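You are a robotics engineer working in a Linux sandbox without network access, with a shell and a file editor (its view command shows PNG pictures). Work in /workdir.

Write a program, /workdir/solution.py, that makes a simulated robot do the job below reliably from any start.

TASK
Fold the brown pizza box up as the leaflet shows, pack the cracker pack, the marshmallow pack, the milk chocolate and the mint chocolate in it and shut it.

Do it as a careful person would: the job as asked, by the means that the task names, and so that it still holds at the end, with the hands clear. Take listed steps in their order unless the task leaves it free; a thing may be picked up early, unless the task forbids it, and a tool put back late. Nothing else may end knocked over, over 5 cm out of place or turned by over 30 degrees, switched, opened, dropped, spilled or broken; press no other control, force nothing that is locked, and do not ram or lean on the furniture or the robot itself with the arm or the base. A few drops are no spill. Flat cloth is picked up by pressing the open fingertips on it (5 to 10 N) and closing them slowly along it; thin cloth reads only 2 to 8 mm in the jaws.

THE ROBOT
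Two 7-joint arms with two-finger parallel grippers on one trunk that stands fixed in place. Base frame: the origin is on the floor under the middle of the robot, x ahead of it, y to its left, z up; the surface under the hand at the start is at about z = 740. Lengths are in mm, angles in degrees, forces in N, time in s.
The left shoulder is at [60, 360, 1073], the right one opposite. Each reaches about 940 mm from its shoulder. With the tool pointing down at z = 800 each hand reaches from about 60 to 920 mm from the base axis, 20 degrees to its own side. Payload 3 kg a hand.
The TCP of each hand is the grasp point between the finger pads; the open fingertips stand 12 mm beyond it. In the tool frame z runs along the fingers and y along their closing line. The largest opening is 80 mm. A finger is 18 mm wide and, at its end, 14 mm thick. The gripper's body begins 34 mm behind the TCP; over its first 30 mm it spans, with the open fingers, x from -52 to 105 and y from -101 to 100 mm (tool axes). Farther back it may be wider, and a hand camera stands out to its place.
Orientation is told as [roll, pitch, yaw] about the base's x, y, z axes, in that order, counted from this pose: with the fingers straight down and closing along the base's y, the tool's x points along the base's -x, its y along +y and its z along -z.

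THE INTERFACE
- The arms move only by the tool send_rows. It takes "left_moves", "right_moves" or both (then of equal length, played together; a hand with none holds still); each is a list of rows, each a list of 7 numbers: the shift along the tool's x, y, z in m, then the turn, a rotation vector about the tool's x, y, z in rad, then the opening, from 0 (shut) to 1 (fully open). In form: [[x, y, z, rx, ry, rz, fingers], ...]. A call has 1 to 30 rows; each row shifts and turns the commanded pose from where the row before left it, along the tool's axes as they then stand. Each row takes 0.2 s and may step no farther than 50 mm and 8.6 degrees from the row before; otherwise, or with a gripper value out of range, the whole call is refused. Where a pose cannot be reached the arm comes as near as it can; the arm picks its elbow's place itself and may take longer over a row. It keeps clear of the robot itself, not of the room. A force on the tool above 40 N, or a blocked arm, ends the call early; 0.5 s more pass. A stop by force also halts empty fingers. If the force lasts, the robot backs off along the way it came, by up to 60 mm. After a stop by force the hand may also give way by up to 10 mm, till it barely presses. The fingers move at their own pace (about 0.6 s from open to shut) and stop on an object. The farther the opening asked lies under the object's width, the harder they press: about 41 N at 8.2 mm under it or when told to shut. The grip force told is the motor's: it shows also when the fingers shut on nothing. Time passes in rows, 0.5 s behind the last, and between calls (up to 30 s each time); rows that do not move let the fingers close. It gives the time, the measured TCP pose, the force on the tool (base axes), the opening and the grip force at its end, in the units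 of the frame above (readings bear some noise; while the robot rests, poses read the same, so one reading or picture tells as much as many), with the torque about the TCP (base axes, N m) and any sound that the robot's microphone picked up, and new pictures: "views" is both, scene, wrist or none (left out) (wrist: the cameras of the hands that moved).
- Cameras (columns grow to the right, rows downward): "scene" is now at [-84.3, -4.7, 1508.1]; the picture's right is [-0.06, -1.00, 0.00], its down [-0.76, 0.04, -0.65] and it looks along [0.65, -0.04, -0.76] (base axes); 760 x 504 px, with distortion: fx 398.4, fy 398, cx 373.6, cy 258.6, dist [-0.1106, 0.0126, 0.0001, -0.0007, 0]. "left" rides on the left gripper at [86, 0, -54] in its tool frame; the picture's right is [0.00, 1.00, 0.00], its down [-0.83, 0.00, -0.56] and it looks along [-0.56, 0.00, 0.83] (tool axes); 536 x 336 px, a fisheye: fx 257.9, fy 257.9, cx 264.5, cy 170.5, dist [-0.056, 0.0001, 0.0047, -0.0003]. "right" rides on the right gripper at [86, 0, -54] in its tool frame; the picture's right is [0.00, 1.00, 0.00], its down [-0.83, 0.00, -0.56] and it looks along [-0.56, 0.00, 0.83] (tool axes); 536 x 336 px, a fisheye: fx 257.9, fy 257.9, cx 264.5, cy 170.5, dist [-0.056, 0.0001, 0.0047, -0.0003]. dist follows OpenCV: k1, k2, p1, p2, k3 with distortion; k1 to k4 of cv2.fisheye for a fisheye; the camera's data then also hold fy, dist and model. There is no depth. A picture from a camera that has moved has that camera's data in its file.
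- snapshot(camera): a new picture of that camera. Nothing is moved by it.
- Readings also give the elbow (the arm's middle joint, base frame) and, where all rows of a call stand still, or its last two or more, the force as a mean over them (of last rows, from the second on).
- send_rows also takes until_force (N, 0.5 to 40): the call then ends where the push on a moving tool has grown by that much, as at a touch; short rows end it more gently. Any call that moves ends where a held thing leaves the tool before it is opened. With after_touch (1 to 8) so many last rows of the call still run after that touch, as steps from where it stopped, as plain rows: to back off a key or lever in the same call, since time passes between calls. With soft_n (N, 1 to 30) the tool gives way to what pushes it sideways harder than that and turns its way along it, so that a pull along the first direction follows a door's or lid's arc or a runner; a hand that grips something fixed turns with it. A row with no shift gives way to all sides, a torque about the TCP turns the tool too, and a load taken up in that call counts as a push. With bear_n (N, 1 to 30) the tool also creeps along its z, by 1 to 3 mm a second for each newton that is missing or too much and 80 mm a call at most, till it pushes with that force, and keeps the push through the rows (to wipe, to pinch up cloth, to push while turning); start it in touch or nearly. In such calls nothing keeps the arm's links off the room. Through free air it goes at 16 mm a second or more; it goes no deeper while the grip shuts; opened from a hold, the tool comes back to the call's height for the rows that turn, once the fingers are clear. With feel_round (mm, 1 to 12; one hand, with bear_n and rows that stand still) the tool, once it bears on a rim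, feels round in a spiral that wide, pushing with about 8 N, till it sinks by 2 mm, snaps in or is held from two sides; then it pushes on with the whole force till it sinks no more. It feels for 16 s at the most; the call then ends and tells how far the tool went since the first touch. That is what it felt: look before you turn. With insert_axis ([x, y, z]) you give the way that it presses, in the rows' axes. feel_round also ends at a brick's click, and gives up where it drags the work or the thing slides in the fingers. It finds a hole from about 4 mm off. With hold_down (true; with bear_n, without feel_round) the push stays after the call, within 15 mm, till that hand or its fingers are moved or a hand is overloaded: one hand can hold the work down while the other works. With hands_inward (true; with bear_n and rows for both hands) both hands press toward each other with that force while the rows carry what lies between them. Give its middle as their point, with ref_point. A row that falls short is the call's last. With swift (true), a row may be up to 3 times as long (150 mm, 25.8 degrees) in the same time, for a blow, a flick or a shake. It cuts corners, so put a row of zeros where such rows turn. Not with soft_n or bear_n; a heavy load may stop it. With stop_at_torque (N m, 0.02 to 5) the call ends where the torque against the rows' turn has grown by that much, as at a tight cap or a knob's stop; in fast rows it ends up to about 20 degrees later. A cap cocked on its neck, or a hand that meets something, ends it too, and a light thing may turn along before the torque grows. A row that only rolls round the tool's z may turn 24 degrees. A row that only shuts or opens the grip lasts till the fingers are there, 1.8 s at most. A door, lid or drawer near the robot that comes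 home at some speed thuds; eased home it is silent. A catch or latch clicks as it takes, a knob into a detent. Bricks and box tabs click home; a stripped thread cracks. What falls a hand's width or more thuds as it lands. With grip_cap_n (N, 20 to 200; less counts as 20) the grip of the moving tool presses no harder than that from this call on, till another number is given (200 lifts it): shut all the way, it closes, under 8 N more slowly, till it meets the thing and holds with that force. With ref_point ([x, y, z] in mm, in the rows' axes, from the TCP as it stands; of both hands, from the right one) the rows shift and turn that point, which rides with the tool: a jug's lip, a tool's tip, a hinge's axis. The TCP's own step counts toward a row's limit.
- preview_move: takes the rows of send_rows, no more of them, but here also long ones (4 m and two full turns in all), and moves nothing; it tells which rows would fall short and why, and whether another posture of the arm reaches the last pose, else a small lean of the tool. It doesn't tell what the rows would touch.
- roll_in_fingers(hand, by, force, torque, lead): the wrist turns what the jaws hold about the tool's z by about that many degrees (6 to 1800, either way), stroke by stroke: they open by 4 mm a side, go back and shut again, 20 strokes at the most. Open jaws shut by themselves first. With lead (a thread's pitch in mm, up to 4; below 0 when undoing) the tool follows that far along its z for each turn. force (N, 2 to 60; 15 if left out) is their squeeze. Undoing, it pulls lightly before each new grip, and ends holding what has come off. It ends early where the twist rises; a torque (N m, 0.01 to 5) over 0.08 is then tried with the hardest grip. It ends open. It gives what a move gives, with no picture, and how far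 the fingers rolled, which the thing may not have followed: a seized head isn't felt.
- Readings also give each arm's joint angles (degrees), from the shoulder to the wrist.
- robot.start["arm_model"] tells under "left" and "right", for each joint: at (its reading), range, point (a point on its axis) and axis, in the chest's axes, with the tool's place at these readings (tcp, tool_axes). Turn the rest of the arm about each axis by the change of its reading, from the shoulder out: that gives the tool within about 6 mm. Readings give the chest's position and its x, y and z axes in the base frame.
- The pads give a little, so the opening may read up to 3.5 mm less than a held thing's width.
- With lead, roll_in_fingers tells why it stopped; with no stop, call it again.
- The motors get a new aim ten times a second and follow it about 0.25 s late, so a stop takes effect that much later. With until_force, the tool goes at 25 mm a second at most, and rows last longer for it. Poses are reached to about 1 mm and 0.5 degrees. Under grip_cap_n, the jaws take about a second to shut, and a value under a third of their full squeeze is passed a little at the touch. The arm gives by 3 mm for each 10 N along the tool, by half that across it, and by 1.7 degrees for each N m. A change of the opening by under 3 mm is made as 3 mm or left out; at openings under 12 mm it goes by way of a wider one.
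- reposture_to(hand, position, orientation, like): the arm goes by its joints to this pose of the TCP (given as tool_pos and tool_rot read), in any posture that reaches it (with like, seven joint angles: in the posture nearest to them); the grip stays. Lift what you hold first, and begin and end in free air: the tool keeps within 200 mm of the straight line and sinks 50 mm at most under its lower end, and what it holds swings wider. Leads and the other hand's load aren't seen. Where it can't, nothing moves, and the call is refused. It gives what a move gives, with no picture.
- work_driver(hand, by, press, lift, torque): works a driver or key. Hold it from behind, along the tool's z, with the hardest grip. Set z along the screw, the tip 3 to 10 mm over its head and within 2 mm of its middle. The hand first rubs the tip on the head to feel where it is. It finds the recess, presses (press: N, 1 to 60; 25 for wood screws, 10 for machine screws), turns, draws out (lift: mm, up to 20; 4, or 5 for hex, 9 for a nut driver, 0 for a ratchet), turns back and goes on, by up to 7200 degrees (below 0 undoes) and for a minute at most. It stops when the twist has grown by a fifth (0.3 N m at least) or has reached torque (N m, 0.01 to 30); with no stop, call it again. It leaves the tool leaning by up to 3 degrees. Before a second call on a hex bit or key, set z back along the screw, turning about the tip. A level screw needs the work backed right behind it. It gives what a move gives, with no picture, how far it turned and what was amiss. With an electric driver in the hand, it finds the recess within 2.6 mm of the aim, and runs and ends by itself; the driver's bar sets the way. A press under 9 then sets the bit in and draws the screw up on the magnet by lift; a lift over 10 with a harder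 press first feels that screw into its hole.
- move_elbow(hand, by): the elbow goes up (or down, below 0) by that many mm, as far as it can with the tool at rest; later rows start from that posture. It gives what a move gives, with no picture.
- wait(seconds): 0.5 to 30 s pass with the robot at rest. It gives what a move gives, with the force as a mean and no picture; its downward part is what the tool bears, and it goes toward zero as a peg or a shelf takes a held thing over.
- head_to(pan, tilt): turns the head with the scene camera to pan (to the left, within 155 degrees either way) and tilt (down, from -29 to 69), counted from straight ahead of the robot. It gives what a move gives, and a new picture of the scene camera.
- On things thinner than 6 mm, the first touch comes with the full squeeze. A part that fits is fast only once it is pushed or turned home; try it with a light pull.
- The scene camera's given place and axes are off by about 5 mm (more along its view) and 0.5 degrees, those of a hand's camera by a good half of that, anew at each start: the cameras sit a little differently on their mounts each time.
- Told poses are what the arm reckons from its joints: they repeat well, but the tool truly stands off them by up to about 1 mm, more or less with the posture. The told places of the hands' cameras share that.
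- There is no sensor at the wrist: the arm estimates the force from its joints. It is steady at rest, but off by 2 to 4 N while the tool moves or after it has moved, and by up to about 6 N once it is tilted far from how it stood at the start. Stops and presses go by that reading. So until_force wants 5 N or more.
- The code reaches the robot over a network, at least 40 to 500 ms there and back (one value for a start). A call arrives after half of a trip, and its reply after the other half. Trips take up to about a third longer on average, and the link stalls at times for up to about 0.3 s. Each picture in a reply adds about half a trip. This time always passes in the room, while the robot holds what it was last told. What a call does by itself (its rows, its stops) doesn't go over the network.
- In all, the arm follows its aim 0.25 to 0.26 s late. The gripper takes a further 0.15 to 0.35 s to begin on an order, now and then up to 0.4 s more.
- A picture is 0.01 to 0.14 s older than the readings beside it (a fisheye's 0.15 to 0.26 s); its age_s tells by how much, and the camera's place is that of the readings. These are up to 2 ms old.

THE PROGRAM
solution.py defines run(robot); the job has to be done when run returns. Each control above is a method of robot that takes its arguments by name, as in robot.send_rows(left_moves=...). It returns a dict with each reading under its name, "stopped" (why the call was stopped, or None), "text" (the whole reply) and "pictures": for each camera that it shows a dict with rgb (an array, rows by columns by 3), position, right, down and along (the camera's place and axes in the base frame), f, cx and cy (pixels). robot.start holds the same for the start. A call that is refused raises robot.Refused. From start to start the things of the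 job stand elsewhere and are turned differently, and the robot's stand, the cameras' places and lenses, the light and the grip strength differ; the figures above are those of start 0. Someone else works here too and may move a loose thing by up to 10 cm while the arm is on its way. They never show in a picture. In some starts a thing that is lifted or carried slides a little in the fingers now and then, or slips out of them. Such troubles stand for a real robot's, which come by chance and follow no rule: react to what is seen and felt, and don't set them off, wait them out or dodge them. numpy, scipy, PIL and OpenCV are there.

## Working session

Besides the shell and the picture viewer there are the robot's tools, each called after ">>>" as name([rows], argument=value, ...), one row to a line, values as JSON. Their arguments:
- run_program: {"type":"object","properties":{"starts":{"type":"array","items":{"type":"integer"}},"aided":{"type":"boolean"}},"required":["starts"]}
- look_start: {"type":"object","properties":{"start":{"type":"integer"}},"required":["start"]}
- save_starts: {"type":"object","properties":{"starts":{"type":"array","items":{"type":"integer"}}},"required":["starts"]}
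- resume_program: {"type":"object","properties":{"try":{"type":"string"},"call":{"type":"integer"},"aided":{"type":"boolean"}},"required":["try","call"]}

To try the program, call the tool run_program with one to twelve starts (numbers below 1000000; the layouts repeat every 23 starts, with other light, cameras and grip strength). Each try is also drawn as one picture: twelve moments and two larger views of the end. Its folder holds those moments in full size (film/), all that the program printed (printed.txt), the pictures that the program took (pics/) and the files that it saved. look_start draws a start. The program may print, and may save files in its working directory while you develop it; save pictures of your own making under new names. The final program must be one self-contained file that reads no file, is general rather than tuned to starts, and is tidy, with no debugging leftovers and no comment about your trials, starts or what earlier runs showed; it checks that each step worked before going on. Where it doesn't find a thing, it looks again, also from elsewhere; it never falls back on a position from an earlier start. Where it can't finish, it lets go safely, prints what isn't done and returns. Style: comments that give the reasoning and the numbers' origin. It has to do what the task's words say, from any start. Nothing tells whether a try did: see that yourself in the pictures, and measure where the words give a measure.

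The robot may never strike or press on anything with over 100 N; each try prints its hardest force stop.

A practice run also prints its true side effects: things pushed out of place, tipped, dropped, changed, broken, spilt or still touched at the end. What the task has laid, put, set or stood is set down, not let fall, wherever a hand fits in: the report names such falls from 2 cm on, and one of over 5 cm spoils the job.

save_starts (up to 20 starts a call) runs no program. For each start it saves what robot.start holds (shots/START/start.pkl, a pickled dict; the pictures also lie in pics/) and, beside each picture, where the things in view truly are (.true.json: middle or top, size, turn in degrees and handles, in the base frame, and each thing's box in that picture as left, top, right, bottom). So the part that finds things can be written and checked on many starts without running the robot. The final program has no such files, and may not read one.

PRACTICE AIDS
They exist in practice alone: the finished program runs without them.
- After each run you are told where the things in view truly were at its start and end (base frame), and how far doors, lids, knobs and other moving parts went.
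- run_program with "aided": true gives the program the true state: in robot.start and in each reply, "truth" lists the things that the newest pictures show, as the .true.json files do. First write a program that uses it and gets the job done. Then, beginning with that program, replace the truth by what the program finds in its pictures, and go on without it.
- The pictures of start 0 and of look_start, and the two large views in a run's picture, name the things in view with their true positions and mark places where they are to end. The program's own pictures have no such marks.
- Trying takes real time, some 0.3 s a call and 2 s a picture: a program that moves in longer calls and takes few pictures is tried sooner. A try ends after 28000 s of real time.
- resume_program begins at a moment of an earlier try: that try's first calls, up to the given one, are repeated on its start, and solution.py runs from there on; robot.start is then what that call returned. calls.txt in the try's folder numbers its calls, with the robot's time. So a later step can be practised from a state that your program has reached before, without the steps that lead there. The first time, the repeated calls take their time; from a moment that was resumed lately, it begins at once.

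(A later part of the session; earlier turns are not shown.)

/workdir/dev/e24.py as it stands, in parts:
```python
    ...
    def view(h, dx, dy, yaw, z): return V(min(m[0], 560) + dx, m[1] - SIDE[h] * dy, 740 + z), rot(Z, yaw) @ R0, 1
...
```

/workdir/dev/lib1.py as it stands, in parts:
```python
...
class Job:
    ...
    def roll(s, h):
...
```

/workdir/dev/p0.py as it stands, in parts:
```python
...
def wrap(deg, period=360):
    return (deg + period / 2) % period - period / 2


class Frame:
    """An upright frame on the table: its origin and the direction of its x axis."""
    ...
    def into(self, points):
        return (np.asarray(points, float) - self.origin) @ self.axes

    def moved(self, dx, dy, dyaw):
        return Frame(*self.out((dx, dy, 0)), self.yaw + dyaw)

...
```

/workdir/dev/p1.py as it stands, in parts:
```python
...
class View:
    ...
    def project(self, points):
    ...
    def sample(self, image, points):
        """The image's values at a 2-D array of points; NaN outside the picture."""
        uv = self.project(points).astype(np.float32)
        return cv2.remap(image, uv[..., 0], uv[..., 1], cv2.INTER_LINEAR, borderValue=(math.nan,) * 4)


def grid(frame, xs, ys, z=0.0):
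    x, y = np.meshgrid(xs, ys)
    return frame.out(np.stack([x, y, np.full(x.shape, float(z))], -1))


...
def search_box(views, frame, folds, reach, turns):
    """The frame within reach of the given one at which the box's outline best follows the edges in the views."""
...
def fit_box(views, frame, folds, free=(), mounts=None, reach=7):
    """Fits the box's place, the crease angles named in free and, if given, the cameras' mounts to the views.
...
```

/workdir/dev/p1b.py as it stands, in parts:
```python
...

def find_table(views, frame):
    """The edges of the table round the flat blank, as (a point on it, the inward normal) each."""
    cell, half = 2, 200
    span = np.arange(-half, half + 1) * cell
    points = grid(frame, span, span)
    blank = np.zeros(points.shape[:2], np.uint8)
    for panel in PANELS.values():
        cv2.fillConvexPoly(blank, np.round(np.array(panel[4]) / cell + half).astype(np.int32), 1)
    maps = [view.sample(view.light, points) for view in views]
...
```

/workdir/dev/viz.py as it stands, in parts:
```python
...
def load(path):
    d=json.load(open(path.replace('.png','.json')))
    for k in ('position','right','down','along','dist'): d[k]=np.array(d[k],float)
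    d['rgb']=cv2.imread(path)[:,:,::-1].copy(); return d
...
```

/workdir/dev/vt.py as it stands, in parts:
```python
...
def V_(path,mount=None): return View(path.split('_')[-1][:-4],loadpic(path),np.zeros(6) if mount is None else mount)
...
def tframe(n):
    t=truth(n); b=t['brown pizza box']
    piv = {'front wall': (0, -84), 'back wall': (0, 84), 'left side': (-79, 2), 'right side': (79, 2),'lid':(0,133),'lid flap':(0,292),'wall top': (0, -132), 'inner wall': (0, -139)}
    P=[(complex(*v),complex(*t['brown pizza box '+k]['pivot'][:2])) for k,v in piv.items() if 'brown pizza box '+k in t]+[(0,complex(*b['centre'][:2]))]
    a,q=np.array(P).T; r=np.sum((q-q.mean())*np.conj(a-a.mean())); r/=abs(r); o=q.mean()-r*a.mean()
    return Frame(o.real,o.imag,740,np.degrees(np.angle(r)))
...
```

```bash
cd /workdir; ls runs; ls runs/041*; cat runs/041*/printed.txt | tail -40; ls shots/0 shots/0/pics; python3 - <<'E'
import cv2,numpy as np
ims=[cv2.resize(cv2.imread(f'/workdir/shots/{n}/pics/000_scene.png'),None,fx=.62,fy=.62,interpolation=cv2.INTER_AREA) for n in (0,1,4,6,10,11,13,16,17,19,21,22)]
cv2.imwrite('/tmp/a.png',np.vstack([np.hstack(ims[i:i+4]) for i in (0,4,8)]))
E
```

```text
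003_start0
004_start17
005_start17
006_start17
007_start17
008_start17
009_start17
010_start17
011_start17
012_start17
013_start17
014_start17
015_start17
016_start17
017_start17
018_start17
019_start17
020_start17
021_start17
022_start12
023_start17
024_start17
025_start17
026_start17
027_start17
028_start17
029_start17
030_start17
031_start17
032_start17
033_start17
034_start17
035_start17
036_start17
037_start17
038_start17
039_start17
040_start17
041_start17
043_start0
043_start11
043_start13
043_start17
043_start4
043_start6
calls.txt
film
film.png
joints.txt
pics
printed.txt
solution.py
[ 466.8 -106.   740. ] -89.82979155167169
   grip cracker pack 53.9 21.7
put cracker pack t334 [-2, 1, 1] [0, 0, -1]  
   grip marshmallow pack 50.8 21.9
put marshmallow pack t349 [-2, -1, 2] [0, -1, -1]  
   grip milk chocolate 29.3 21.5
put milk chocolate t365 [-1, 1, 1] [-1, -1, -1]  
   grip mint chocolate 29.3 21.5
put mint chocolate t379 [-1, -1, 1] [0, 0, -1]  
clamp 9.5 t388 [-1, -1, 1] [0, 0, -1] FW=90 IW=95 LBE=87 LFE=90 LS=89 RBE=84 RLW=90 RS=89 WT=86 ([0, 0, 0], 0, 0)
pinch 2.6 t394 [0, -1, 0] [-1, 1, 2] FW=90 LBE=87 LFE=90 LLW=87 LS=89 LF=89 RLW=90 RS=89 WT=86 ([0, 0, 0], 0, 0)
(92, 0, 47) t402 [-1, -2, 1] [0, 0, -1] FW=90 IW=95 LFE=90 LLW=87 LS=89 LID=10 LF=45 RLW=90 RS=89 WT=86 ([1, 0, 0], 0, 1)
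rest t409 [-1, -1, 3] [-1, 1, -1] FW=90 IW=95 LFE=90 LLW=87 LS=89 LF=50 RFE=90 RLW=90 WT=86 ([0, 0, 0], 0, 0)
press t414 [-2, 0, 15] [0, 0, 0] FW=90 IW=94 LFE=90 LLW=87 LS=89 LF=50 RFE=90 RLW=90 WT=85 ([0, 0, 0], 0, 0)
(80, 8, 147) t418 [-2, 0, 15] [0, 1, -1] FW=90 IW=94 LFE=90 LLW=87 LS=89 LID=7 LF=50 RFE=90 RLW=90 WT=85 ([0, 0, 0], 0, 0)
(90, 17, 146) t421 [-1, 0, 15] [0, 0, -2] FW=90 IW=94 LFE=90 LLW=87 LS=89 LID=16 LF=50 RFE=90 RLW=90 WT=85 ([0, 0, 0], 0, 0)
(91, 47, 148) t424 [-1, 0, 14] [-1, 1, -1] FW=90 IW=94 LFE=90 LLW=87 LS=89 LID=48 LF=50 RFE=90 RLW=90 WT=86 ([1, 0, 0], 0, 0)
free t425 [-1, 0, 1] [-1, 0, -1] FW=89 IW=93 LFE=90 LLW=87 LS=89 LID=47 LF=50 RFE=90 RLW=90 WT=86 ([0, 0, 0], 0, 0)
round t430 [-4, 0, 0] [0, -1, -1] BW=90 FW=89 IW=93 LBE=90 LFE=90 LLW=87 LID=57 LF=50 RFE=90 WT=86 ([0, 0, 0], 0, 0)
stop t432 [-1, 1, 0] [0, -1, -1] BW=90 FW=89 IW=93 LBE=90 LLW=87 LS=89 LID=57 LF=50 RBE=90 WT=86 ([0, 0, 0], 0, 0)
30 t434 [-2, 0, 0] [0, 0, -1] BW=90 FW=89 IW=93 LBE=90 LLW=87 LID=59 LF=50 RBE=90 RLW=90 WT=86 ([0, 1, 0], 0, 0)
(21, 80, 28, 3) t437 [-2, 2, -1] [0, -2, -1] BW=87 FW=89 IW=93 LBE=89 LLW=87 LS=89 LID=72 LF=78 RBE=89 RFE=90 RLW=90 RS=89 WT=86 ([0, 1, 0], 0, 0)
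(18, 98, 28, 5) t439 [-2, 2, 0] [0, -3, 0] BW=86 FW=89 IW=93 LBE=89 LLW=87 LS=89 LID=76 LF=99 RBE=89 RFE=90 RLW=90 RS=89 WT=86 ([1, 1, 0], 0, 0)
(13, 98, 28, 5) t441 [-2, 2, -1] [2, -3, 1] BW=86 FW=89 IW=93 LBE=89 LLW=87 LS=89 LID=81 LF=101 RBE=89 RFE=90 RLW=89 RS=89 WT=86 ([1, 1, 0], 0, 0)
(9.5, 92, 22, 4) t444 [-2, 1, 0] [2, -2, 2] BW=86 FW=89 IW=93 LBE=89 LLW=87 LS=89 LID=82 LF=97 RBE=89 RFE=90 RLW=89 RS=89 WT=86 ([1, 1, 0], 0, 0)
off t446 [-2, 0, 0] [0, 1, -1] BW=86 FW=89 IW=93 LBE=89 LLW=87 LS=89 LID=83 LF=91 RBE=89 RFE=90 RLW=89 RS=89 WT=86 ([1, -4, 0], 0, 0)
home t449 [-2, 0, 0] [0, 0, 2] BW=87 FW=89 IW=93 LBE=90 LLW=88 LS=89 LID=93 LF=86 RBE=90 RFE=90 RLW=89 RS=89 WT=86 ([1, -4, 0], 0, 0)
rest t452 [-1, -2, 0] [0, -1, -1] BW=87 FW=89 IW=93 LBE=90 LLW=88 LS=89 LID=93 LF=86 RBE=90 RFE=90 RLW=89 RS=89 WT=86 ([1, -4, 0], 0, 0)
rest t474 [-2, 1, 0] [2, -1, -1] BW=87 FW=89 IW=93 LBE=90 LLW=88 LS=89 LID=93 LF=86 RBE=90 RFE=90 RLW=89 RS=89 WT=86 ([1, -4, 0], 0, 0)
shots/0:
pics
start.pkl

shots/0/pics:
000_left.json
000_left.png
000_left.true.json
000_right.json
000_right.png
000_right.true.json
000_scene.json
000_scene.png
000_scene.true.json
```

View /tmp/a.png

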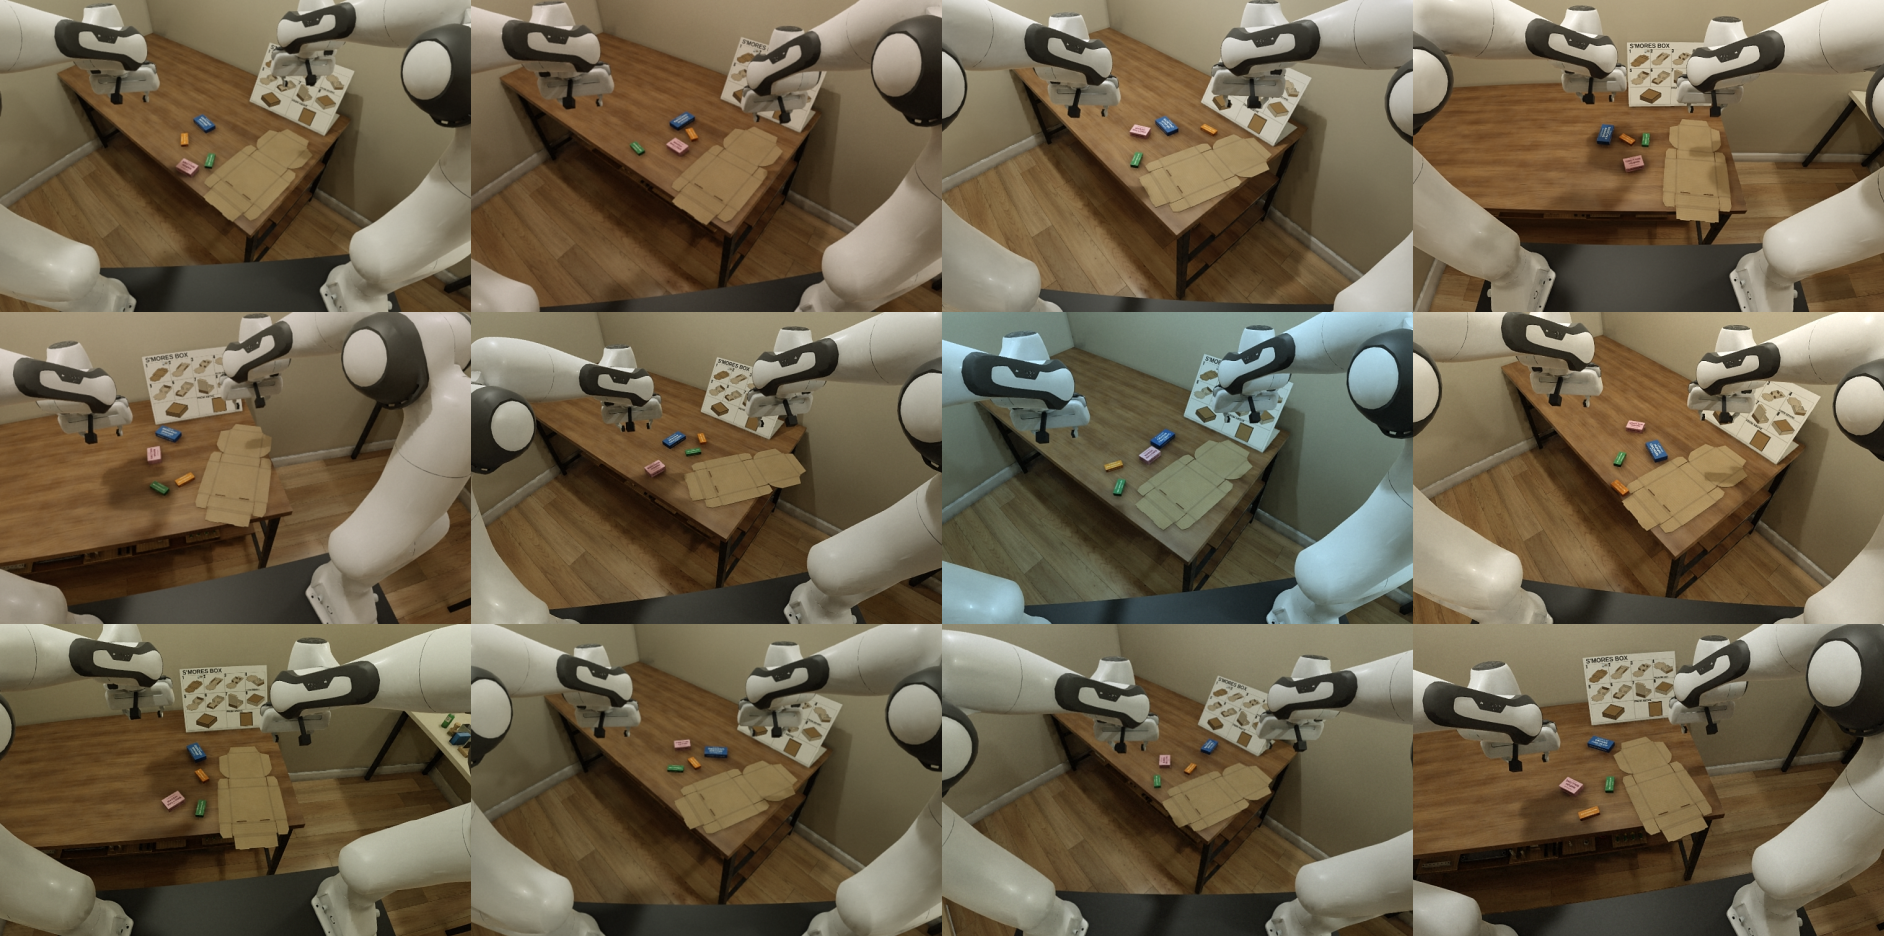

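View /workdir/runs/041_start17/film.png

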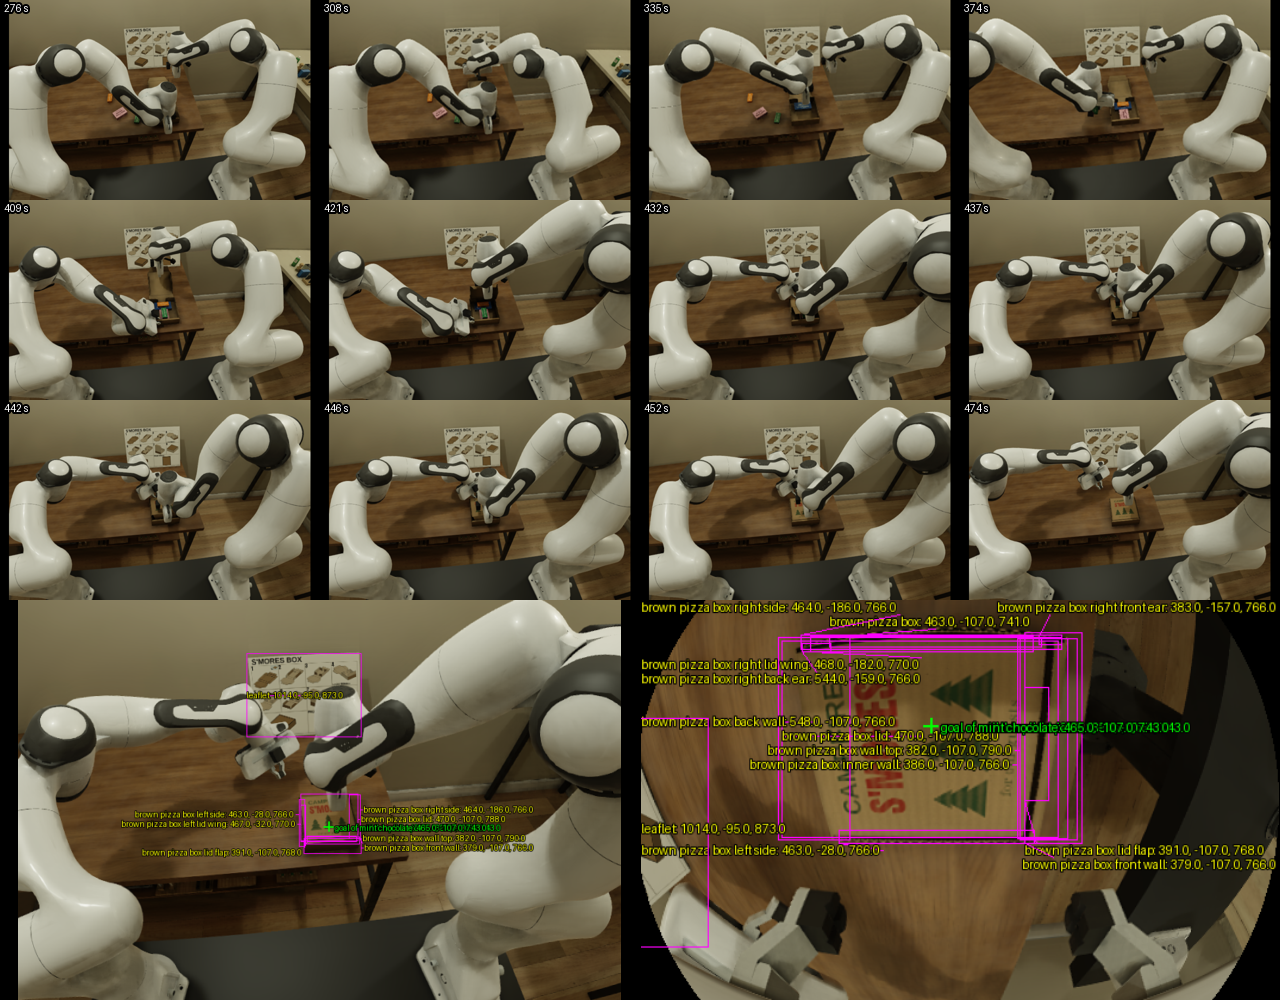

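```bash
cd /workdir; python3 - <<'E'
s=open('dev/p1b.py').read()
i=s.index('def find_table')
s=s[:i]+'''def find_table(view, frame):
    """The table's edges at the front and the sides of the flat blank, as (a point on it, the inward normal) each."""
    cell, half = 2, 220
    span = np.arange(-half, half + 1) * cell
    points = grid(frame, span, span)
    blank = np.zeros(points.shape[:2], np.uint8)
    for panel in PANELS.values():
        cv2.fillConvexPoly(blank, np.round(np.array(panel[4]) / cell + half).astype(np.int32), 1)
    image = view.sample(view.light, points)
    # Left out: the blank, all that is not brown, and the robot's own stand, which reaches to x = 160.
    image[(cv2.dilate(blank, np.ones((9, 9), np.uint8)) > 0) | (points[..., 0] < 190)] = math.nan
    image[np.isnan(view.sample(view.card, points)) & (image > np.nanmedian(image))] = math.nan

    def lines(angle):
        """How clear a line there is across this direction, for each offset along it."""
        warp = cv2.getRotationMatrix2D((half, half), angle, 1)
        turned = cv2.warpAffine(image, warp, blank.shape, borderValue=math.nan)[:-1]
        steps = np.pad(turned[:, 4:] - turned[:, :-4], ((0, 0), (2, 2)))
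        # In pieces of 40 mm, since the floor beside an edge is now lighter, now darker than the top.
        pieces = np.ma.masked_invalid(abs(steps.reshape(half // 10, 20, -1).mean(1)).clip(0, 0.4))
        return np.where(pieces.count(0) >= 5, np.ma.median(pieces, 0).filled(0), 0)

    # All long lines in sight, of the top, its frame and the floor's boards, run along the table's edges.
    angle = max(np.arange(0, 90, 1.0), key=lambda a: np.sum(lines(a) ** 2) + np.sum(lines(a + 90) ** 2))
    edges = []
    for direction in angle + np.arange(0, 360, 90):
        # The top itself is smooth, so its edge is the first clear line outward from the blank's floor.
        outward, profile = frame.moved(0, 0, direction), lines(direction)[half + 40:half + 170]
        clear = np.flatnonzero(profile > 0.1)
        DBG.append(profile)
        if len(clear) and outward.axes[0, 0] < 0.3:
            offset = 40 + clear[0] + profile[clear[0]:clear[0] + 5].argmax()
            edges.append((outward.out((offset * cell, 0, 0)), -outward.axes[:, 0]))
    return edges
'''
open('dev/p1b.py','w').write(s)
E
cat > /tmp/t1.py <<'E'
exec(open('/workdir/dev/vt.py').read())
import pickle
DBG=[]
ims=[];out={}
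for n in range(43):
    v=V_(f'/workdir/shots/{n}/pics/000_scene.png'); t=tframe(n)
    f=search_box([v],t,{},30,np.arange(-3,4,1.5)); f,_,c=fit_box([v],f,{})
    DBG.clear(); t0=time.time(); E=find_table(v,f)
    # express in the true frame
    E2=[(t.out(f.into(p)),t.axes@f.axes.T@nn) for p,nn in E]
    out[n]=E2
    print(n,[(round(math.degrees(math.atan2(nn[1],nn[0]))),round(float((t.origin-p)@nn))) for p,nn in E2],np.round([p.max() for p in DBG],2),round(time.time()-t0,1))
    im=np.ascontiguousarray(v.picture['rgb'][:,:,::-1])
    for p,nn in E:
        for u,w in v.project(p+np.cross(nn,Z)*np.arange(-400,400,25)[:,None]): cv2.circle(im,(int(u),int(w)),1,(0,255,0),-1)
    ims.append(im[150:480,200:640])
pickle.dump(out,open('/tmp/edges.pkl','wb'))
cv2.imwrite('/tmp/a.png',np.vstack([np.hstack(ims[i:i+4]) for i in (0,4,8,20)]))
E
python3 /tmp/t1.py
```

```text
0 [(45, 148), (-45, 182)] [0.4  0.27 0.02 0.4 ] 0.2
1 [(44, 154), (-46, 164)] [0.4  0.25 0.02 0.4 ] 0.2
2 [(45, 94), (-45, 244)] [0.4  0.06 0.04 0.4 ] 0.2
3 [(44, 164), (-46, 216)] [0.4  0.17 0.02 0.4 ] 0.2
4 [(45, 146), (-45, 214)] [0.4  0.18 0.05 0.4 ] 0.2
5 [(46, 138), (-44, 220)] [0.4  0.14 0.05 0.4 ] 0.2
6 [(90, 170), (0, 142)] [0.11 0.13 0.05 0.4 ] 0.2
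7 [(-46, 174), (44, 146)] [0.1  0.03 0.4  0.4 ] 0.2
8 [(-46, 220), (44, 186)] [0.05 0.04 0.4  0.37] 0.2
9 [(44, 166), (-46, 158)] [0.4  0.22 0.03 0.4 ] 0.2
10 [(-90, 262), (0, 168)] [0.07 0.05 0.11 0.4 ] 0.2
11 [(44, 142), (-46, 254)] [0.4  0.09 0.1  0.4 ] 0.2
12 [(45, 244), (-45, 234)] [0.4  0.08 0.06 0.4 ] 0.2
13 [(44, 184), (-46, 226)] [0.4  0.31 0.03 0.4 ] 0.2
14 [(-45, 168), (45, 184)] [0.11 0.04 0.4  0.4 ] 0.2
15 [(-45, 120), (45, 134)] [0.29 0.04 0.4  0.4 ] 0.2
16 [(44, 194), (-46, 180)] [0.4  0.2  0.02 0.4 ] 0.2
17 [(90, 186), (0, 110)] [0.15 0.11 0.08 0.4 ] 0.2
18 [(-45, 148), (45, 180)] [0.1  0.02 0.4  0.4 ] 0.2
19 [(45, 180), (-45, 180)] [0.33 0.11 0.02 0.4 ] 0.2
20 [(46, 188), (-44, 190)] [0.4  0.06 0.02 0.39] 0.2
21 [(46, 146), (-44, 158)] [0.4  0.1  0.03 0.4 ] 0.2
22 [(0, 122), (90, 188)] [0.05 0.06 0.4  0.12] 0.2
23 [(45, 84), (-45, 184)] [0.4  0.4  0.07 0.4 ] 0.2
24 [(44, 154), (-46, 166)] [0.4  0.26 0.03 0.4 ] 0.2
25 [(45, 154), (-45, 244)] [0.4  0.05 0.05 0.4 ] 0.2
26 [(44, 164), (-46, 216)] [0.4  0.11 0.02 0.4 ] 0.2
27 [(45, 148), (-45, 220)] [0.38 0.21 0.02 0.4 ] 0.2
28 [(45, 138), (-45, 224)] [0.4  0.09 0.05 0.4 ] 0.2
29 [(0, 148)] [0.05 0.1  0.04 0.4 ] 0.2
30 [(-46, 174), (44, 146)] [0.08 0.02 0.4  0.4 ] 0.2
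31 [(-46, 222), (44, 186)] [0.05 0.04 0.4  0.35] 0.2
32 [(44, 164), (-46, 152)] [0.4  0.11 0.04 0.4 ] 0.2
33 [(-1, 172)] [0.08 0.05 0.06 0.4 ] 0.2
34 [(45, 140), (-45, 248)] [0.4  0.06 0.05 0.4 ] 0.2
35 [(46, 244), (-44, 236)] [0.4  0.06 0.04 0.4 ] 0.2
36 [(45, 96), (-45, 226)] [0.4  0.06 0.03 0.4 ] 0.2
37 [(-45, 166), (45, 186)] [0.09 0.03 0.4  0.4 ] 0.2
38 [(-45, 114), (45, 130)] [0.19 0.03 0.4  0.4 ] 0.2
39 [(45, 188), (-45, 98)] [0.4  0.19 0.02 0.4 ] 0.2
40 [(91, 190), (1, 108)] [0.16 0.12 0.05 0.4 ] 0.2
41 [(-44, 146), (46, 184)] [0.1  0.02 0.4  0.39] 0.2
42 [(45, 182), (-45, 176)] [0.38 0.11 0.03 0.4 ] 0.2
```

```bash
cd /workdir; cat > /tmp/t2.py <<'E'
exec(open('/workdir/dev/vt.py').read())
ims=[]
for n in (6,29,10,33,22,17,2,23):
    v=V_(f'/workdir/shots/{n}/pics/000_scene.png'); t=tframe(n)
    pts=grid(Frame(*t.origin,-90),np.arange(-400,400,2),np.arange(400,-400,-2))
    ims.append(np.nan_to_num(v.sample(v.picture['rgb'][:,:,::-1].astype(np.float32),pts)*1.4).clip(0,255).astype(np.uint8))
cv2.imwrite('/tmp/a.png',np.vstack([np.hstack(ims[i:i+4]) for i in (0,4)]))
E
python3 /tmp/t2.py
```

```text
(no output)
```

View /tmp/a.png

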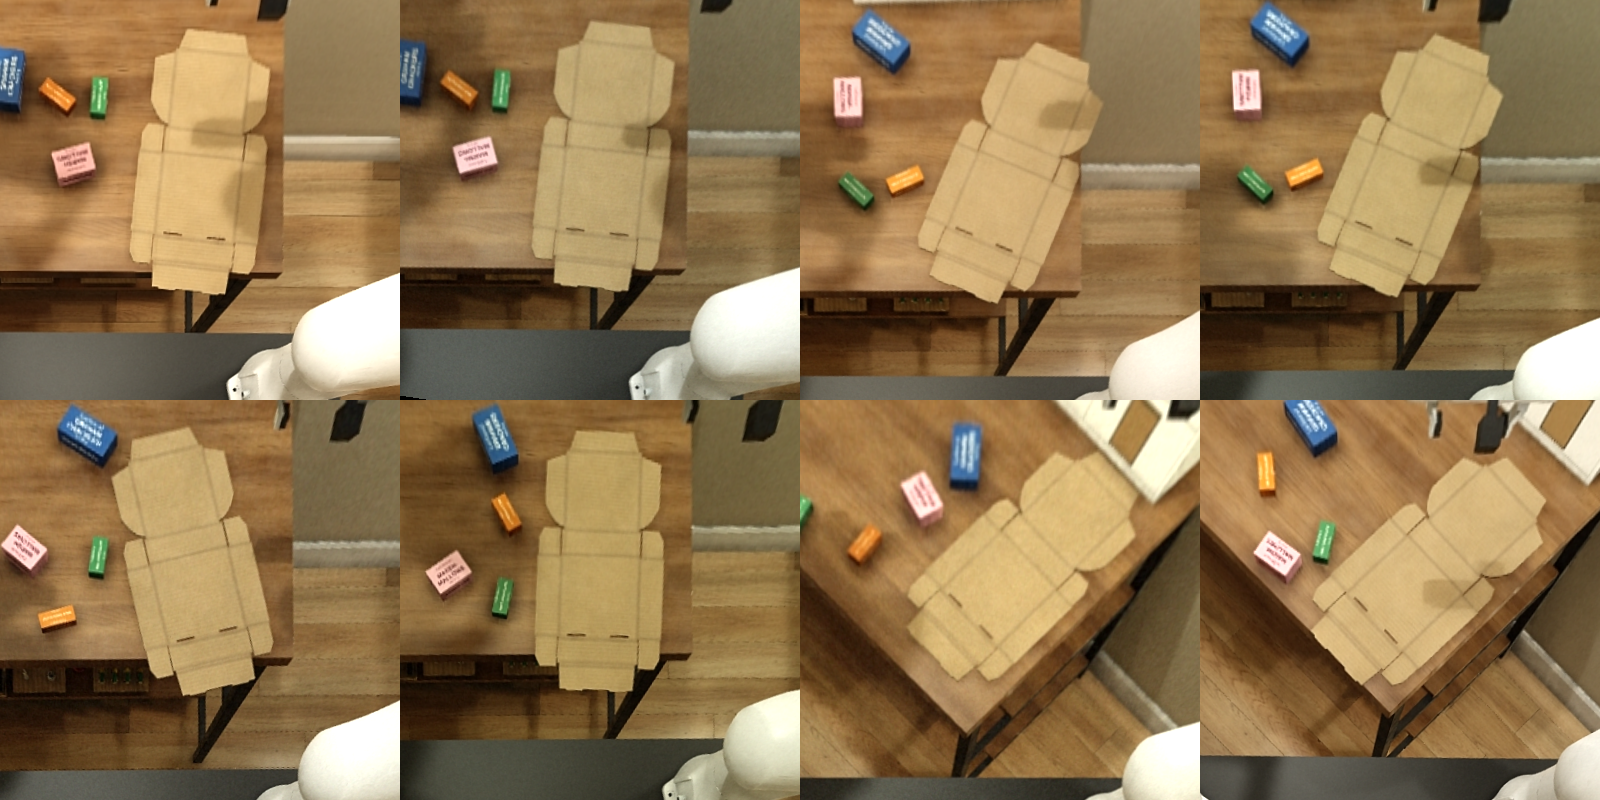

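```bash
cd /workdir; python3 - <<'E'
s=open('dev/p1b.py').read()
i=s.index('def find_table')
s=s[:i]+'''def find_table(view, frame):
    """The table's edges at the front and the sides of the flat blank, as (a point on it, the inward normal) each."""
    cell, half = 2, 220
    span = np.arange(-half, half + 1) * cell
    points = grid(frame, span, span)
    blank = np.zeros(points.shape[:2], np.uint8)
    for panel in PANELS.values():
        cv2.fillConvexPoly(blank, np.round(np.array(panel[4]) / cell + half).astype(np.int32), 1)
    # The top differs from floor and wall now in lightness, now only in hue.
    r, g, _ = np.moveaxis(view.sample(view.logs, points), 2, 0)
    image = np.stack([(r + g) / 2, 3 * (r - g)], -1)
    # Left out: the blank, and the robot's own stand, which reaches to x = 160.
    image[(cv2.dilate(blank, np.ones((9, 9), np.uint8)) > 0) | (points[..., 0] < 190)] = math.nan

    def lines(angle):
        """For each offset in this direction, how many mm of clear edge run across it."""
        warp = cv2.getRotationMatrix2D((half, half), angle, 1)
        turned = cv2.warpAffine(image, warp, blank.shape, borderValue=(math.nan,) * 4)[:-1]
        steps = np.pad(turned[:, 4:] - turned[:, :-4], ((0, 0), (2, 2), (0, 0)))
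        # In pieces of 40 mm, since the floor beside an edge is now lighter, now darker than the top.
        pieces = np.nan_to_num(np.linalg.norm(steps.reshape(half // 10, 20, -1, 2).mean(1), axis=-1))
        return 40 * np.interp(pieces, (0.08, 0.3), (0, 1)).sum(0)

    # All long lines in sight, of the top, its frame and the floor's boards, run along the table's edges.
    angle = max(np.arange(0, 90, 1.0), key=lambda a: np.sum(lines(a) ** 3) + np.sum(lines(a + 90) ** 3))
    edges = []
    for direction in angle + np.arange(0, 360, 90):
        # The top itself is smooth, so its edge is the first long line outward from the blank's floor.
        outward, profile = frame.moved(0, 0, direction), lines(direction)[half + 40:half + 170]
        clear = np.flatnonzero(profile > max(160, 0.6 * profile.max()))
        DBG.append(profile)
        if len(clear) and outward.axes[0, 0] < 0.3:
            offset = 40 + clear[0] + profile[clear[0]:clear[0] + 4].argmax()
            edges.append((outward.out((offset * cell, 0, 0)), -outward.axes[:, 0]))
    return edges
'''
open('dev/p1b.py','w').write(s)
E
python3 /tmp/t1.py | awk '{a[$1%23]=a[$1%23] " | " $0} END{for(i=0;i<23;i++)print a[i]}'
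```

```text
 | 0 [(45, 150), (-45, 184)] [640.   343.9  148.49 344.15] 0.2 | 23 [(44, 152), (-46, 192)] [673.12 334.03 215.01 382.74] 0.2
 | 1 [(44, 154), (-46, 164)] [664.85 355.09 186.17 411.46] 0.2 | 24 [(44, 152), (-46, 170)] [665.76 345.28 178.34 577.3 ] 0.2
 | 2 [(45, 156), (-45, 244)] [680.   139.77 212.34 660.87] 0.2 | 25 [(45, 154), (-45, 244)] [674.54 212.09 224.97 644.49] 0.2
 | 3 [(44, 164), (-46, 222)] [680.   290.64 227.91 630.29] 0.2 | 26 [(44, 164), (-46, 218)] [680.   249.22 216.68 625.61] 0.2
 | 4 [(46, 232), (-44, 214)] [581.4  346.37 177.89 641.9 ] 0.2 | 27 [(45, 160), (-45, 218)] [557.78 316.31 173.84 677.95] 0.2
 | 5 [(46, 192), (-44, 218)] [600.32 267.3  206.29 653.81] 0.2 | 28 [(45, 150), (-45, 224)] [558.69 285.98 230.41 657.18] 0.2
 | 6 [(89, 168), (-91, 212), (-1, 152)] [482.28 282.18 170.95 458.77] 0.2 | 29 [(90, 174), (-90, 212), (0, 150)] [477.34 271.34 194.25 455.15] 0.2
 | 7 [(-45, 174), (45, 150)] [231.95 120.54 370.75 556.98] 0.2 | 30 [(-45, 174), (45, 150)] [226.5  161.25 373.03 573.19] 0.2
 | 8 [(-45, 218), (45, 188)] [161.06 295.95 668.4  637.3 ] 0.2 | 31 [(-45, 222), (45, 190)] [167.69 234.75 664.7  715.46] 0.2
 | 9 [(44, 166), (-46, 162)] [619.5  282.36 221.08 519.21] 0.2 | 32 [(44, 164), (-46, 156)] [595.84 271.45 248.86 447.93] 0.2
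 | 10 [(-90, 262), (0, 174)] [148.44 251.05 330.48 620.52] 0.2 | 33 [(90, 166), (-90, 218), (0, 168)] [175.4  267.06 343.82 593.99] 0.2
 | 11 [(44, 138), (-46, 254)] [408.9  296.65 219.3  536.53] 0.2 | 34 [(45, 142), (-45, 248)] [400.   147.58 238.34 533.65] 0.2
 | 12 [(45, 246), (-45, 234)] [636.17 174.36 198.68 680.  ] 0.2 | 35 [(45, 244), (-45, 236)] [640.   167.89 178.56 680.  ] 0.2
 | 13 [(45, 186), (-45, 224)] [680.   240.   287.73 661.33] 0.2 | 36 [(45, 192), (-45, 226)] [680.   224.86 256.48 648.62] 0.2
 | 14 [(-45, 168), (45, 184)] [171.7  206.6  431.55 640.94] 0.2 | 37 [(-45, 170), (45, 186)] [176.58 200.   418.69 660.23] 0.2
 | 15 [(-45, 198), (45, 132)] [334.99 127.73 481.45 535.8 ] 0.2 | 38 [(-45, 196), (45, 132)] [287.12 153.7  460.34 551.28] 0.2
 | 16 [(44, 194), (-46, 180)] [614.74 278.76 259.88 495.3 ] 0.2 | 39 [(45, 194), (-45, 172)] [633.95 332.29 227.34 511.56] 0.2
 | 17 [(90, 184), (-90, 172), (0, 114)] [442.05 295.42 319.26 469.62] 0.2 | 40 [(90, 190), (-90, 174), (0, 114)] [444.14 280.   262.67 432.05] 0.2
 | 18 [(-45, 152), (45, 180)] [175.23 143.37 376.32 640.  ] 0.2 | 41 [(-45, 154), (45, 180)] [200.   159.9  333.96 640.  ] 0.2
 | 19 [(45, 182), (-45, 182)] [543.34 237.73 207.27 531.67] 0.2 | 42 [(45, 186), (-45, 180)] [555.38 264.96 213.66 518.75] 0.2
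 | 20 [(45, 188), (-45, 190)] [640.   255.08 128.93 440.  ] 0.2
 | 21 [(45, 192), (-45, 166)] [540.21 221.39 246.07 509.12] 0.2
 | 22 [(-90, 164), (0, 124), (90, 188)] [292.64 247.02 546.34 518.18] 0.2
```

```bash
cd /workdir; python3 - <<'E'
s=open('dev/p1b.py').read()
i=s.index('def find_table')
s=s[:i]+'''def find_table(view, frame):
    """The corner of the table near the flat blank, as a frame whose x and y run along its edges."""
    cell, half, piece = 2, 220, 10
    span = np.arange(-half, half + 1) * cell
    points = grid(frame, span, span)
    blank = np.zeros(points.shape[:2], np.uint8)
    for panel in PANELS.values():
        cv2.fillConvexPoly(blank, np.round(np.array(panel[4]) / cell + half).astype(np.int32), 1)
    # The top differs from floor and wall now in lightness, now only in hue.
    r, g, _ = np.moveaxis(view.sample(view.logs, points), 2, 0)
    image = np.stack([(r + g) / 2, 3 * (r - g)], -1)
    # Left out: the blank, and the robot's own stand, which reaches to x = 160.
    image[(cv2.dilate(blank, np.ones((7, 7), np.uint8)) > 0) | (points[..., 0] < 190)] = math.nan

    def edges(angle):
        """How clear (0 to 1) an edge is crossed at each step along rays that run in this direction."""
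        warp = cv2.getRotationMatrix2D((half, half), angle, 1)
        turned = cv2.warpAffine(image, warp, blank.shape, borderValue=(math.nan,) * 4)[:-1]
        steps = np.pad(turned[:, 4:] - turned[:, :-4], ((0, 0), (2, 2), (0, 0)))
        steps = np.nan_to_num(np.linalg.norm(steps.reshape(-1, piece, 2 * half + 1, 2).mean(1), axis=-1))
        return np.interp(steps, (0.06, 0.25), (0, 1))

    def first_edges(angle):
        """The top is smooth, so its own edge has no other within 60 mm before it, unlike those of its frame."""
        clear = edges(angle)
        before = np.max([np.roll(clear, k, 1) for k in range(5, 30)], 0)
        return (clear * (1 - before))[:, half + 40:half + 170]

    # All long lines in sight, of the top, its frame and the floor's boards, run along the table's edges.
    angle = max(np.arange(0, 90, 1.0), key=lambda a: sum(np.sum(edges(a + b).sum(0) ** 3) for b in (0, 90)))
    offsets = np.arange(40, 170)
    on_top = (np.arange(2 * half // piece) + 0.5) * piece - half < offsets[:, None]
    best = 0, None
    for direction in angle + np.arange(0, 360, 90):
        score = (on_top @ first_edges(direction)).T + on_top @ first_edges(direction + 90)[::-1]
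        i, j = np.unravel_index(score.argmax(), score.shape)
        DBG.append(score)
        if score.max() > best[0]:
            # An edge is clear for 2 steps before its middle, where the sum peaks.
            best = score.max(), frame.moved(0, 0, direction).moved((offsets[i] + 1) * cell, (offsets[j] + 1) * cell, 180)
    return best[1]
'''
open('dev/p1b.py','w').write(s)
E
cat > /tmp/t1.py <<'E'
exec(open('/workdir/dev/vt.py').read())
import pickle
DBG=[]
ims=[];out={}
for n in range(43):
    v=V_(f'/workdir/shots/{n}/pics/000_scene.png'); t=tframe(n)
    f=search_box([v],t,{},30,np.arange(-3,4,1.5)); f,_,c=fit_box([v],f,{})
    DBG.clear(); t0=time.time(); T=find_table(v,f)
    T2=Frame(*t.out(f.into(T.origin)),T.yaw-f.yaw+t.yaw); out[n]=(*T2.origin,T2.yaw)
    print(n,np.round(T2.origin[:2]),round(wrap(T2.yaw)),np.round(T2.into(t.origin)[:2]),np.round(sorted(p.max() for p in DBG))[2:])
    im=np.ascontiguousarray(v.picture['rgb'][:,:,::-1])
    for a in (X,Y):
        for u,w in v.project(T.out(a*np.arange(0,600,25)[:,None])): cv2.circle(im,(int(round(u)),int(round(w))),1,(0,255,0),-1)
    ims.append(im[150:480,200:640])
pickle.dump(out,open('/workdir/dev/tables.pkl','wb'))
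cv2.imwrite('/tmp/a.png',np.vstack([np.hstack(ims[i:i+4]) for i in (0,4,8,20)]))
E
python3 /tmp/t1.py | awk '{a[$1%23]=a[$1%23] " | " $0} END{for(i=0;i<23;i++)print a[i]}'
```

```text
 | 0 [251. -81.] -45 [182. 148.] [26. 40.] | 23 [247. -82.] -45 [184. 152.] [25. 37.]
 | 1 [ 319. -154.] -45 [164. 154.] [21. 41.] | 24 [ 315. -146.] -46 [170. 154.] [21. 35.]
 | 2 [249. -83.] -45 [246. 158.] [32. 47.] | 25 [249. -80.] -45 [248. 156.] [33. 47.]
 | 3 [ 282. -116.] -46 [218. 164.] [23. 49.] | 26 [ 283. -114.] -46 [218. 162.] [26. 52.]
 | 4 [300. -36.] -44 [214. 230.] [23. 42.] | 27 [290. -26.] -45 [224. 234.] [25. 42.]
 | 5 [285. -50.] -44 [220. 140.] [22. 35.] | 28 [283. -43.] -45 [224. 140.] [22. 33.]
 | 6 [ 278. -375.] -1 [150. 170.] [16. 33.] | 29 [ 281. -382.] 0 [150. 174.] [19. 39.]
 | 7 [247. -89.] -45 [174. 150.] [20. 30.] | 30 [247. -89.] -45 [174. 150.] [18. 28.]
 | 8 [283. -49.] -45 [224. 186.] [27. 46.] | 31 [283. -52.] -45 [222. 188.] [26. 46.]
 | 9 [ 319. -150.] -46 [158. 164.] [20. 34.] | 32 [ 323. -151.] -46 [154. 162.] [19. 36.]
 | 10 [ 336. -330.] 0 [170. 166.] [15. 25.] | 33 [ 336. -330.] 0 [170. 166.] [15. 28.]
 | 11 [ 318. -146.] -46 [258. 140.] [23. 34.] | 34 [ 322. -147.] -46 [254. 138.] [20. 33.]
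 | 12 [ 211. -118.] -45 [238. 246.] [29. 49.] | 35 [ 211. -115.] -45 [240. 244.] [32. 54.]
 | 13 [251. -86.] -45 [226. 184.] [26. 47.] | 36 [245. -89.] -45 [228. 190.] [26. 49.]
 | 14 [316. -75.] -45 [174. 184.] [25. 42.] | 37 [317. -77.] -45 [172. 184.] [24. 44.]
 | 15 [280. -46.] -45 [202. 134.] [17. 33.] | 38 [282. -53.] -44 [198. 134.] [17. 31.]
 | 16 [278. -42.] -46 [182. 194.] [21. 38.] | 39 [284. -50.] -45 [176. 192.] [21. 33.]
 | 17 [ 331. -326.] 0 [114. 186.] [18. 28.] | 40 [ 329. -330.] 0 [116. 190.] [18. 35.]
 | 18 [ 282. -117.] -45 [154. 182.] [25. 42.] | 41 [ 282. -117.] -45 [154. 182.] [24. 41.]
 | 19 [317. -77.] -45 [186. 180.] [18. 40.] | 42 [318. -82.] -45 [182. 182.] [19. 37.]
 | 20 [244. -81.] -45 [194. 188.] [24. 41.]
 | 21 [ 319. -152.] -45 [164. 192.] [12. 21.]
 | 22 [ 378. -380.] 0 [126. 192.] [20. 31.]
```

```bash
cd /workdir; cat > /tmp/t2.py <<'E'
exec(open('/workdir/dev/vt.py').read())
import pickle; T=pickle.load(open('/workdir/dev/tables.pkl','rb'))
ims=[]
for n in map(int,sys.argv[1:]):
    v=V_(f'/workdir/shots/{n}/pics/000_scene.png'); t=tframe(n); F=Frame(*t.origin,-90)
    pts=grid(F,np.arange(-400,400,2),np.arange(400,-400,-2))
    im=np.nan_to_num(v.sample(v.picture['rgb'][:,:,::-1].astype(np.float32),pts)*1.4).clip(0,255).astype(np.uint8)
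    for a in (X,Y):
        for x,y,_ in F.into(Frame(*T[n]).out(a*np.arange(0,600,25)[:,None])): cv2.circle(im,(int(round(x/2+200)),int(round(200-y/2))),1,(0,255,0),-1)
    cv2.putText(im,str(n),(3,14),0,0.5,(0,255,255),1);ims.append(im)
cv2.imwrite('/tmp/a.png',np.vstack([np.hstack(ims[i:i+4]) for i in (0,4)]))
E
python3 /tmp/t2.py 4 27 21 5 15 11 9 19
```

```text
(no output)
```

View /tmp/a.png

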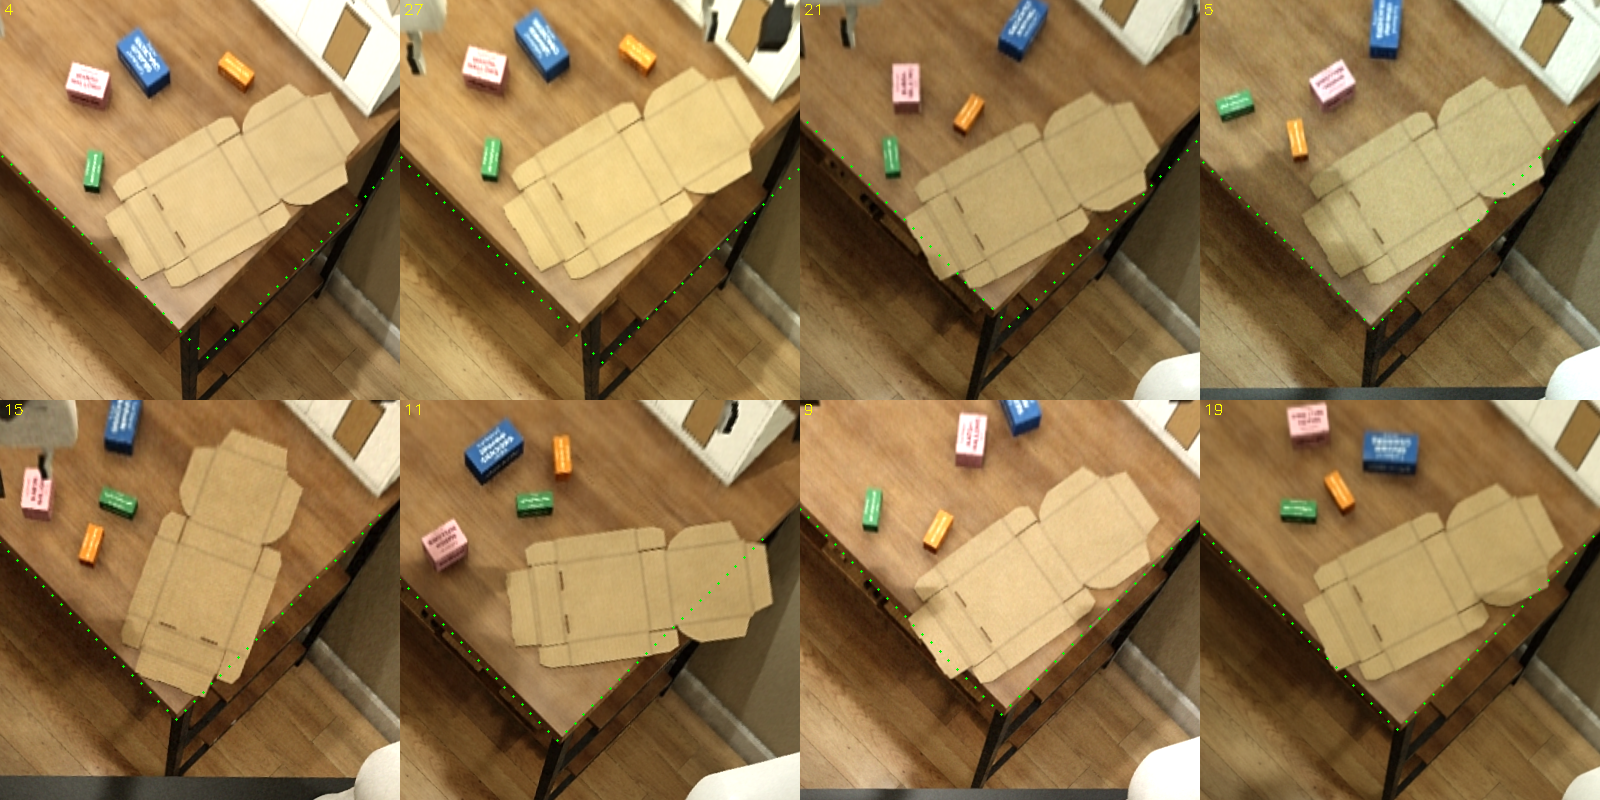

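```bash
cd /workdir; sed -i 's/np.interp(steps, (0.06, 0.25), (0, 1))/np.interp(steps, (0.05, 0.15), (0, 1))/; s/for k in range(5, 30)\], 0)/for k in range(5, 55)], 0)/; s/no other within 60 mm before it/no other within 110 mm before it/' dev/p1b.py; python3 /tmp/t1.py | awk '{a[$1%23]=a[$1%23] " | " $0} END{for(i=0;i<23;i++)print a[i]}'
```

```text
 | 0 [250. -77.] -45 [186. 146.] [25. 34.] | 23 [233. -63.] -45 [208. 148.] [22. 31.]
 | 1 [ 293. -123.] -45 [204. 150.] [20. 30.] | 24 [ 293. -123.] -45 [204. 150.] [20. 28.]
 | 2 [251. -83.] -45 [244. 156.] [25. 31.] | 25 [254. -83.] -45 [242. 154.] [24. 32.]
 | 3 [ 282. -110.] -46 [222. 160.] [20. 33.] | 26 [ 280. -111.] -46 [222. 162.] [21. 38.]
 | 4 [356.  21.] -44 [214. 150.] [16. 30.] | 27 [348.  29.] -45 [222. 154.] [17. 31.]
 | 5 [286. -52.] -44 [218. 140.] [17. 23.] | 28 [285. -45.] -45 [222. 140.] [14. 23.]
 | 6 [ 278. -373.] -1 [150. 168.] [13. 22.] | 29 [ 272. -377.] -1 [156. 172.] [14. 25.]
 | 7 [248. -88.] -45 [174. 148.] [18. 24.] | 30 [248. -88.] -45 [174. 148.] [18. 24.]
 | 8 [286. -52.] -45 [220. 186.] [24. 39.] | 31 [285. -50.] -45 [222. 186.] [24. 40.]
 | 9 [ 320. -148.] -46 [158. 162.] [18. 27.] | 32 [ 323. -151.] -46 [154. 162.] [18. 29.]
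 | 10 [ 332. -330.] 0 [174. 166.] [14. 22.] | 33 [ 338. -330.] 0 [168. 166.] [11. 20.]
 | 11 [ 317. -151.] -46 [254. 144.] [17. 21.] | 34 [ 320. -154.] -46 [250. 144.] [14. 20.]
 | 12 [ 213. -121.] -45 [234. 246.] [20. 31.] | 35 [ 215. -120.] -45 [234. 244.] [25. 38.]
 | 13 [250. -85.] -45 [228. 184.] [26. 39.] | 36 [247. -88.] -45 [228. 188.] [25. 39.]
 | 14 [319. -75.] -45 [172. 182.] [19. 28.] | 37 [319. -75.] -45 [172. 182.] [21. 34.]
 | 15 [283. -55.] -44 [196. 134.] [14. 18.] | 38 [281. -45.] -45 [202. 132.] [16. 21.]
 | 16 [278. -39.] -46 [184. 192.] [19. 28.] | 39 [285. -48.] -45 [176. 190.] [19. 24.]
 | 17 [ 237. -323.] 0 [208. 184.] [19. 22.] | 40 [ 329. -330.] 0 [116. 190.] [18. 25.]
 | 18 [ 283. -115.] -45 [154. 180.] [25. 32.] | 41 [ 283. -115.] -45 [154. 180.] [22. 27.]
 | 19 [320. -80.] -45 [182. 180.] [19. 34.] | 42 [318. -82.] -45 [182. 182.] [21. 29.]
 | 20 [246. -79.] -45 [194. 186.] [20. 31.]
 | 21 [ 357. -117.] -45 [162. 140.] [ 9. 16.]
 | 22 [ 378. -380.] 0 [126. 192.] [15. 21.]
```

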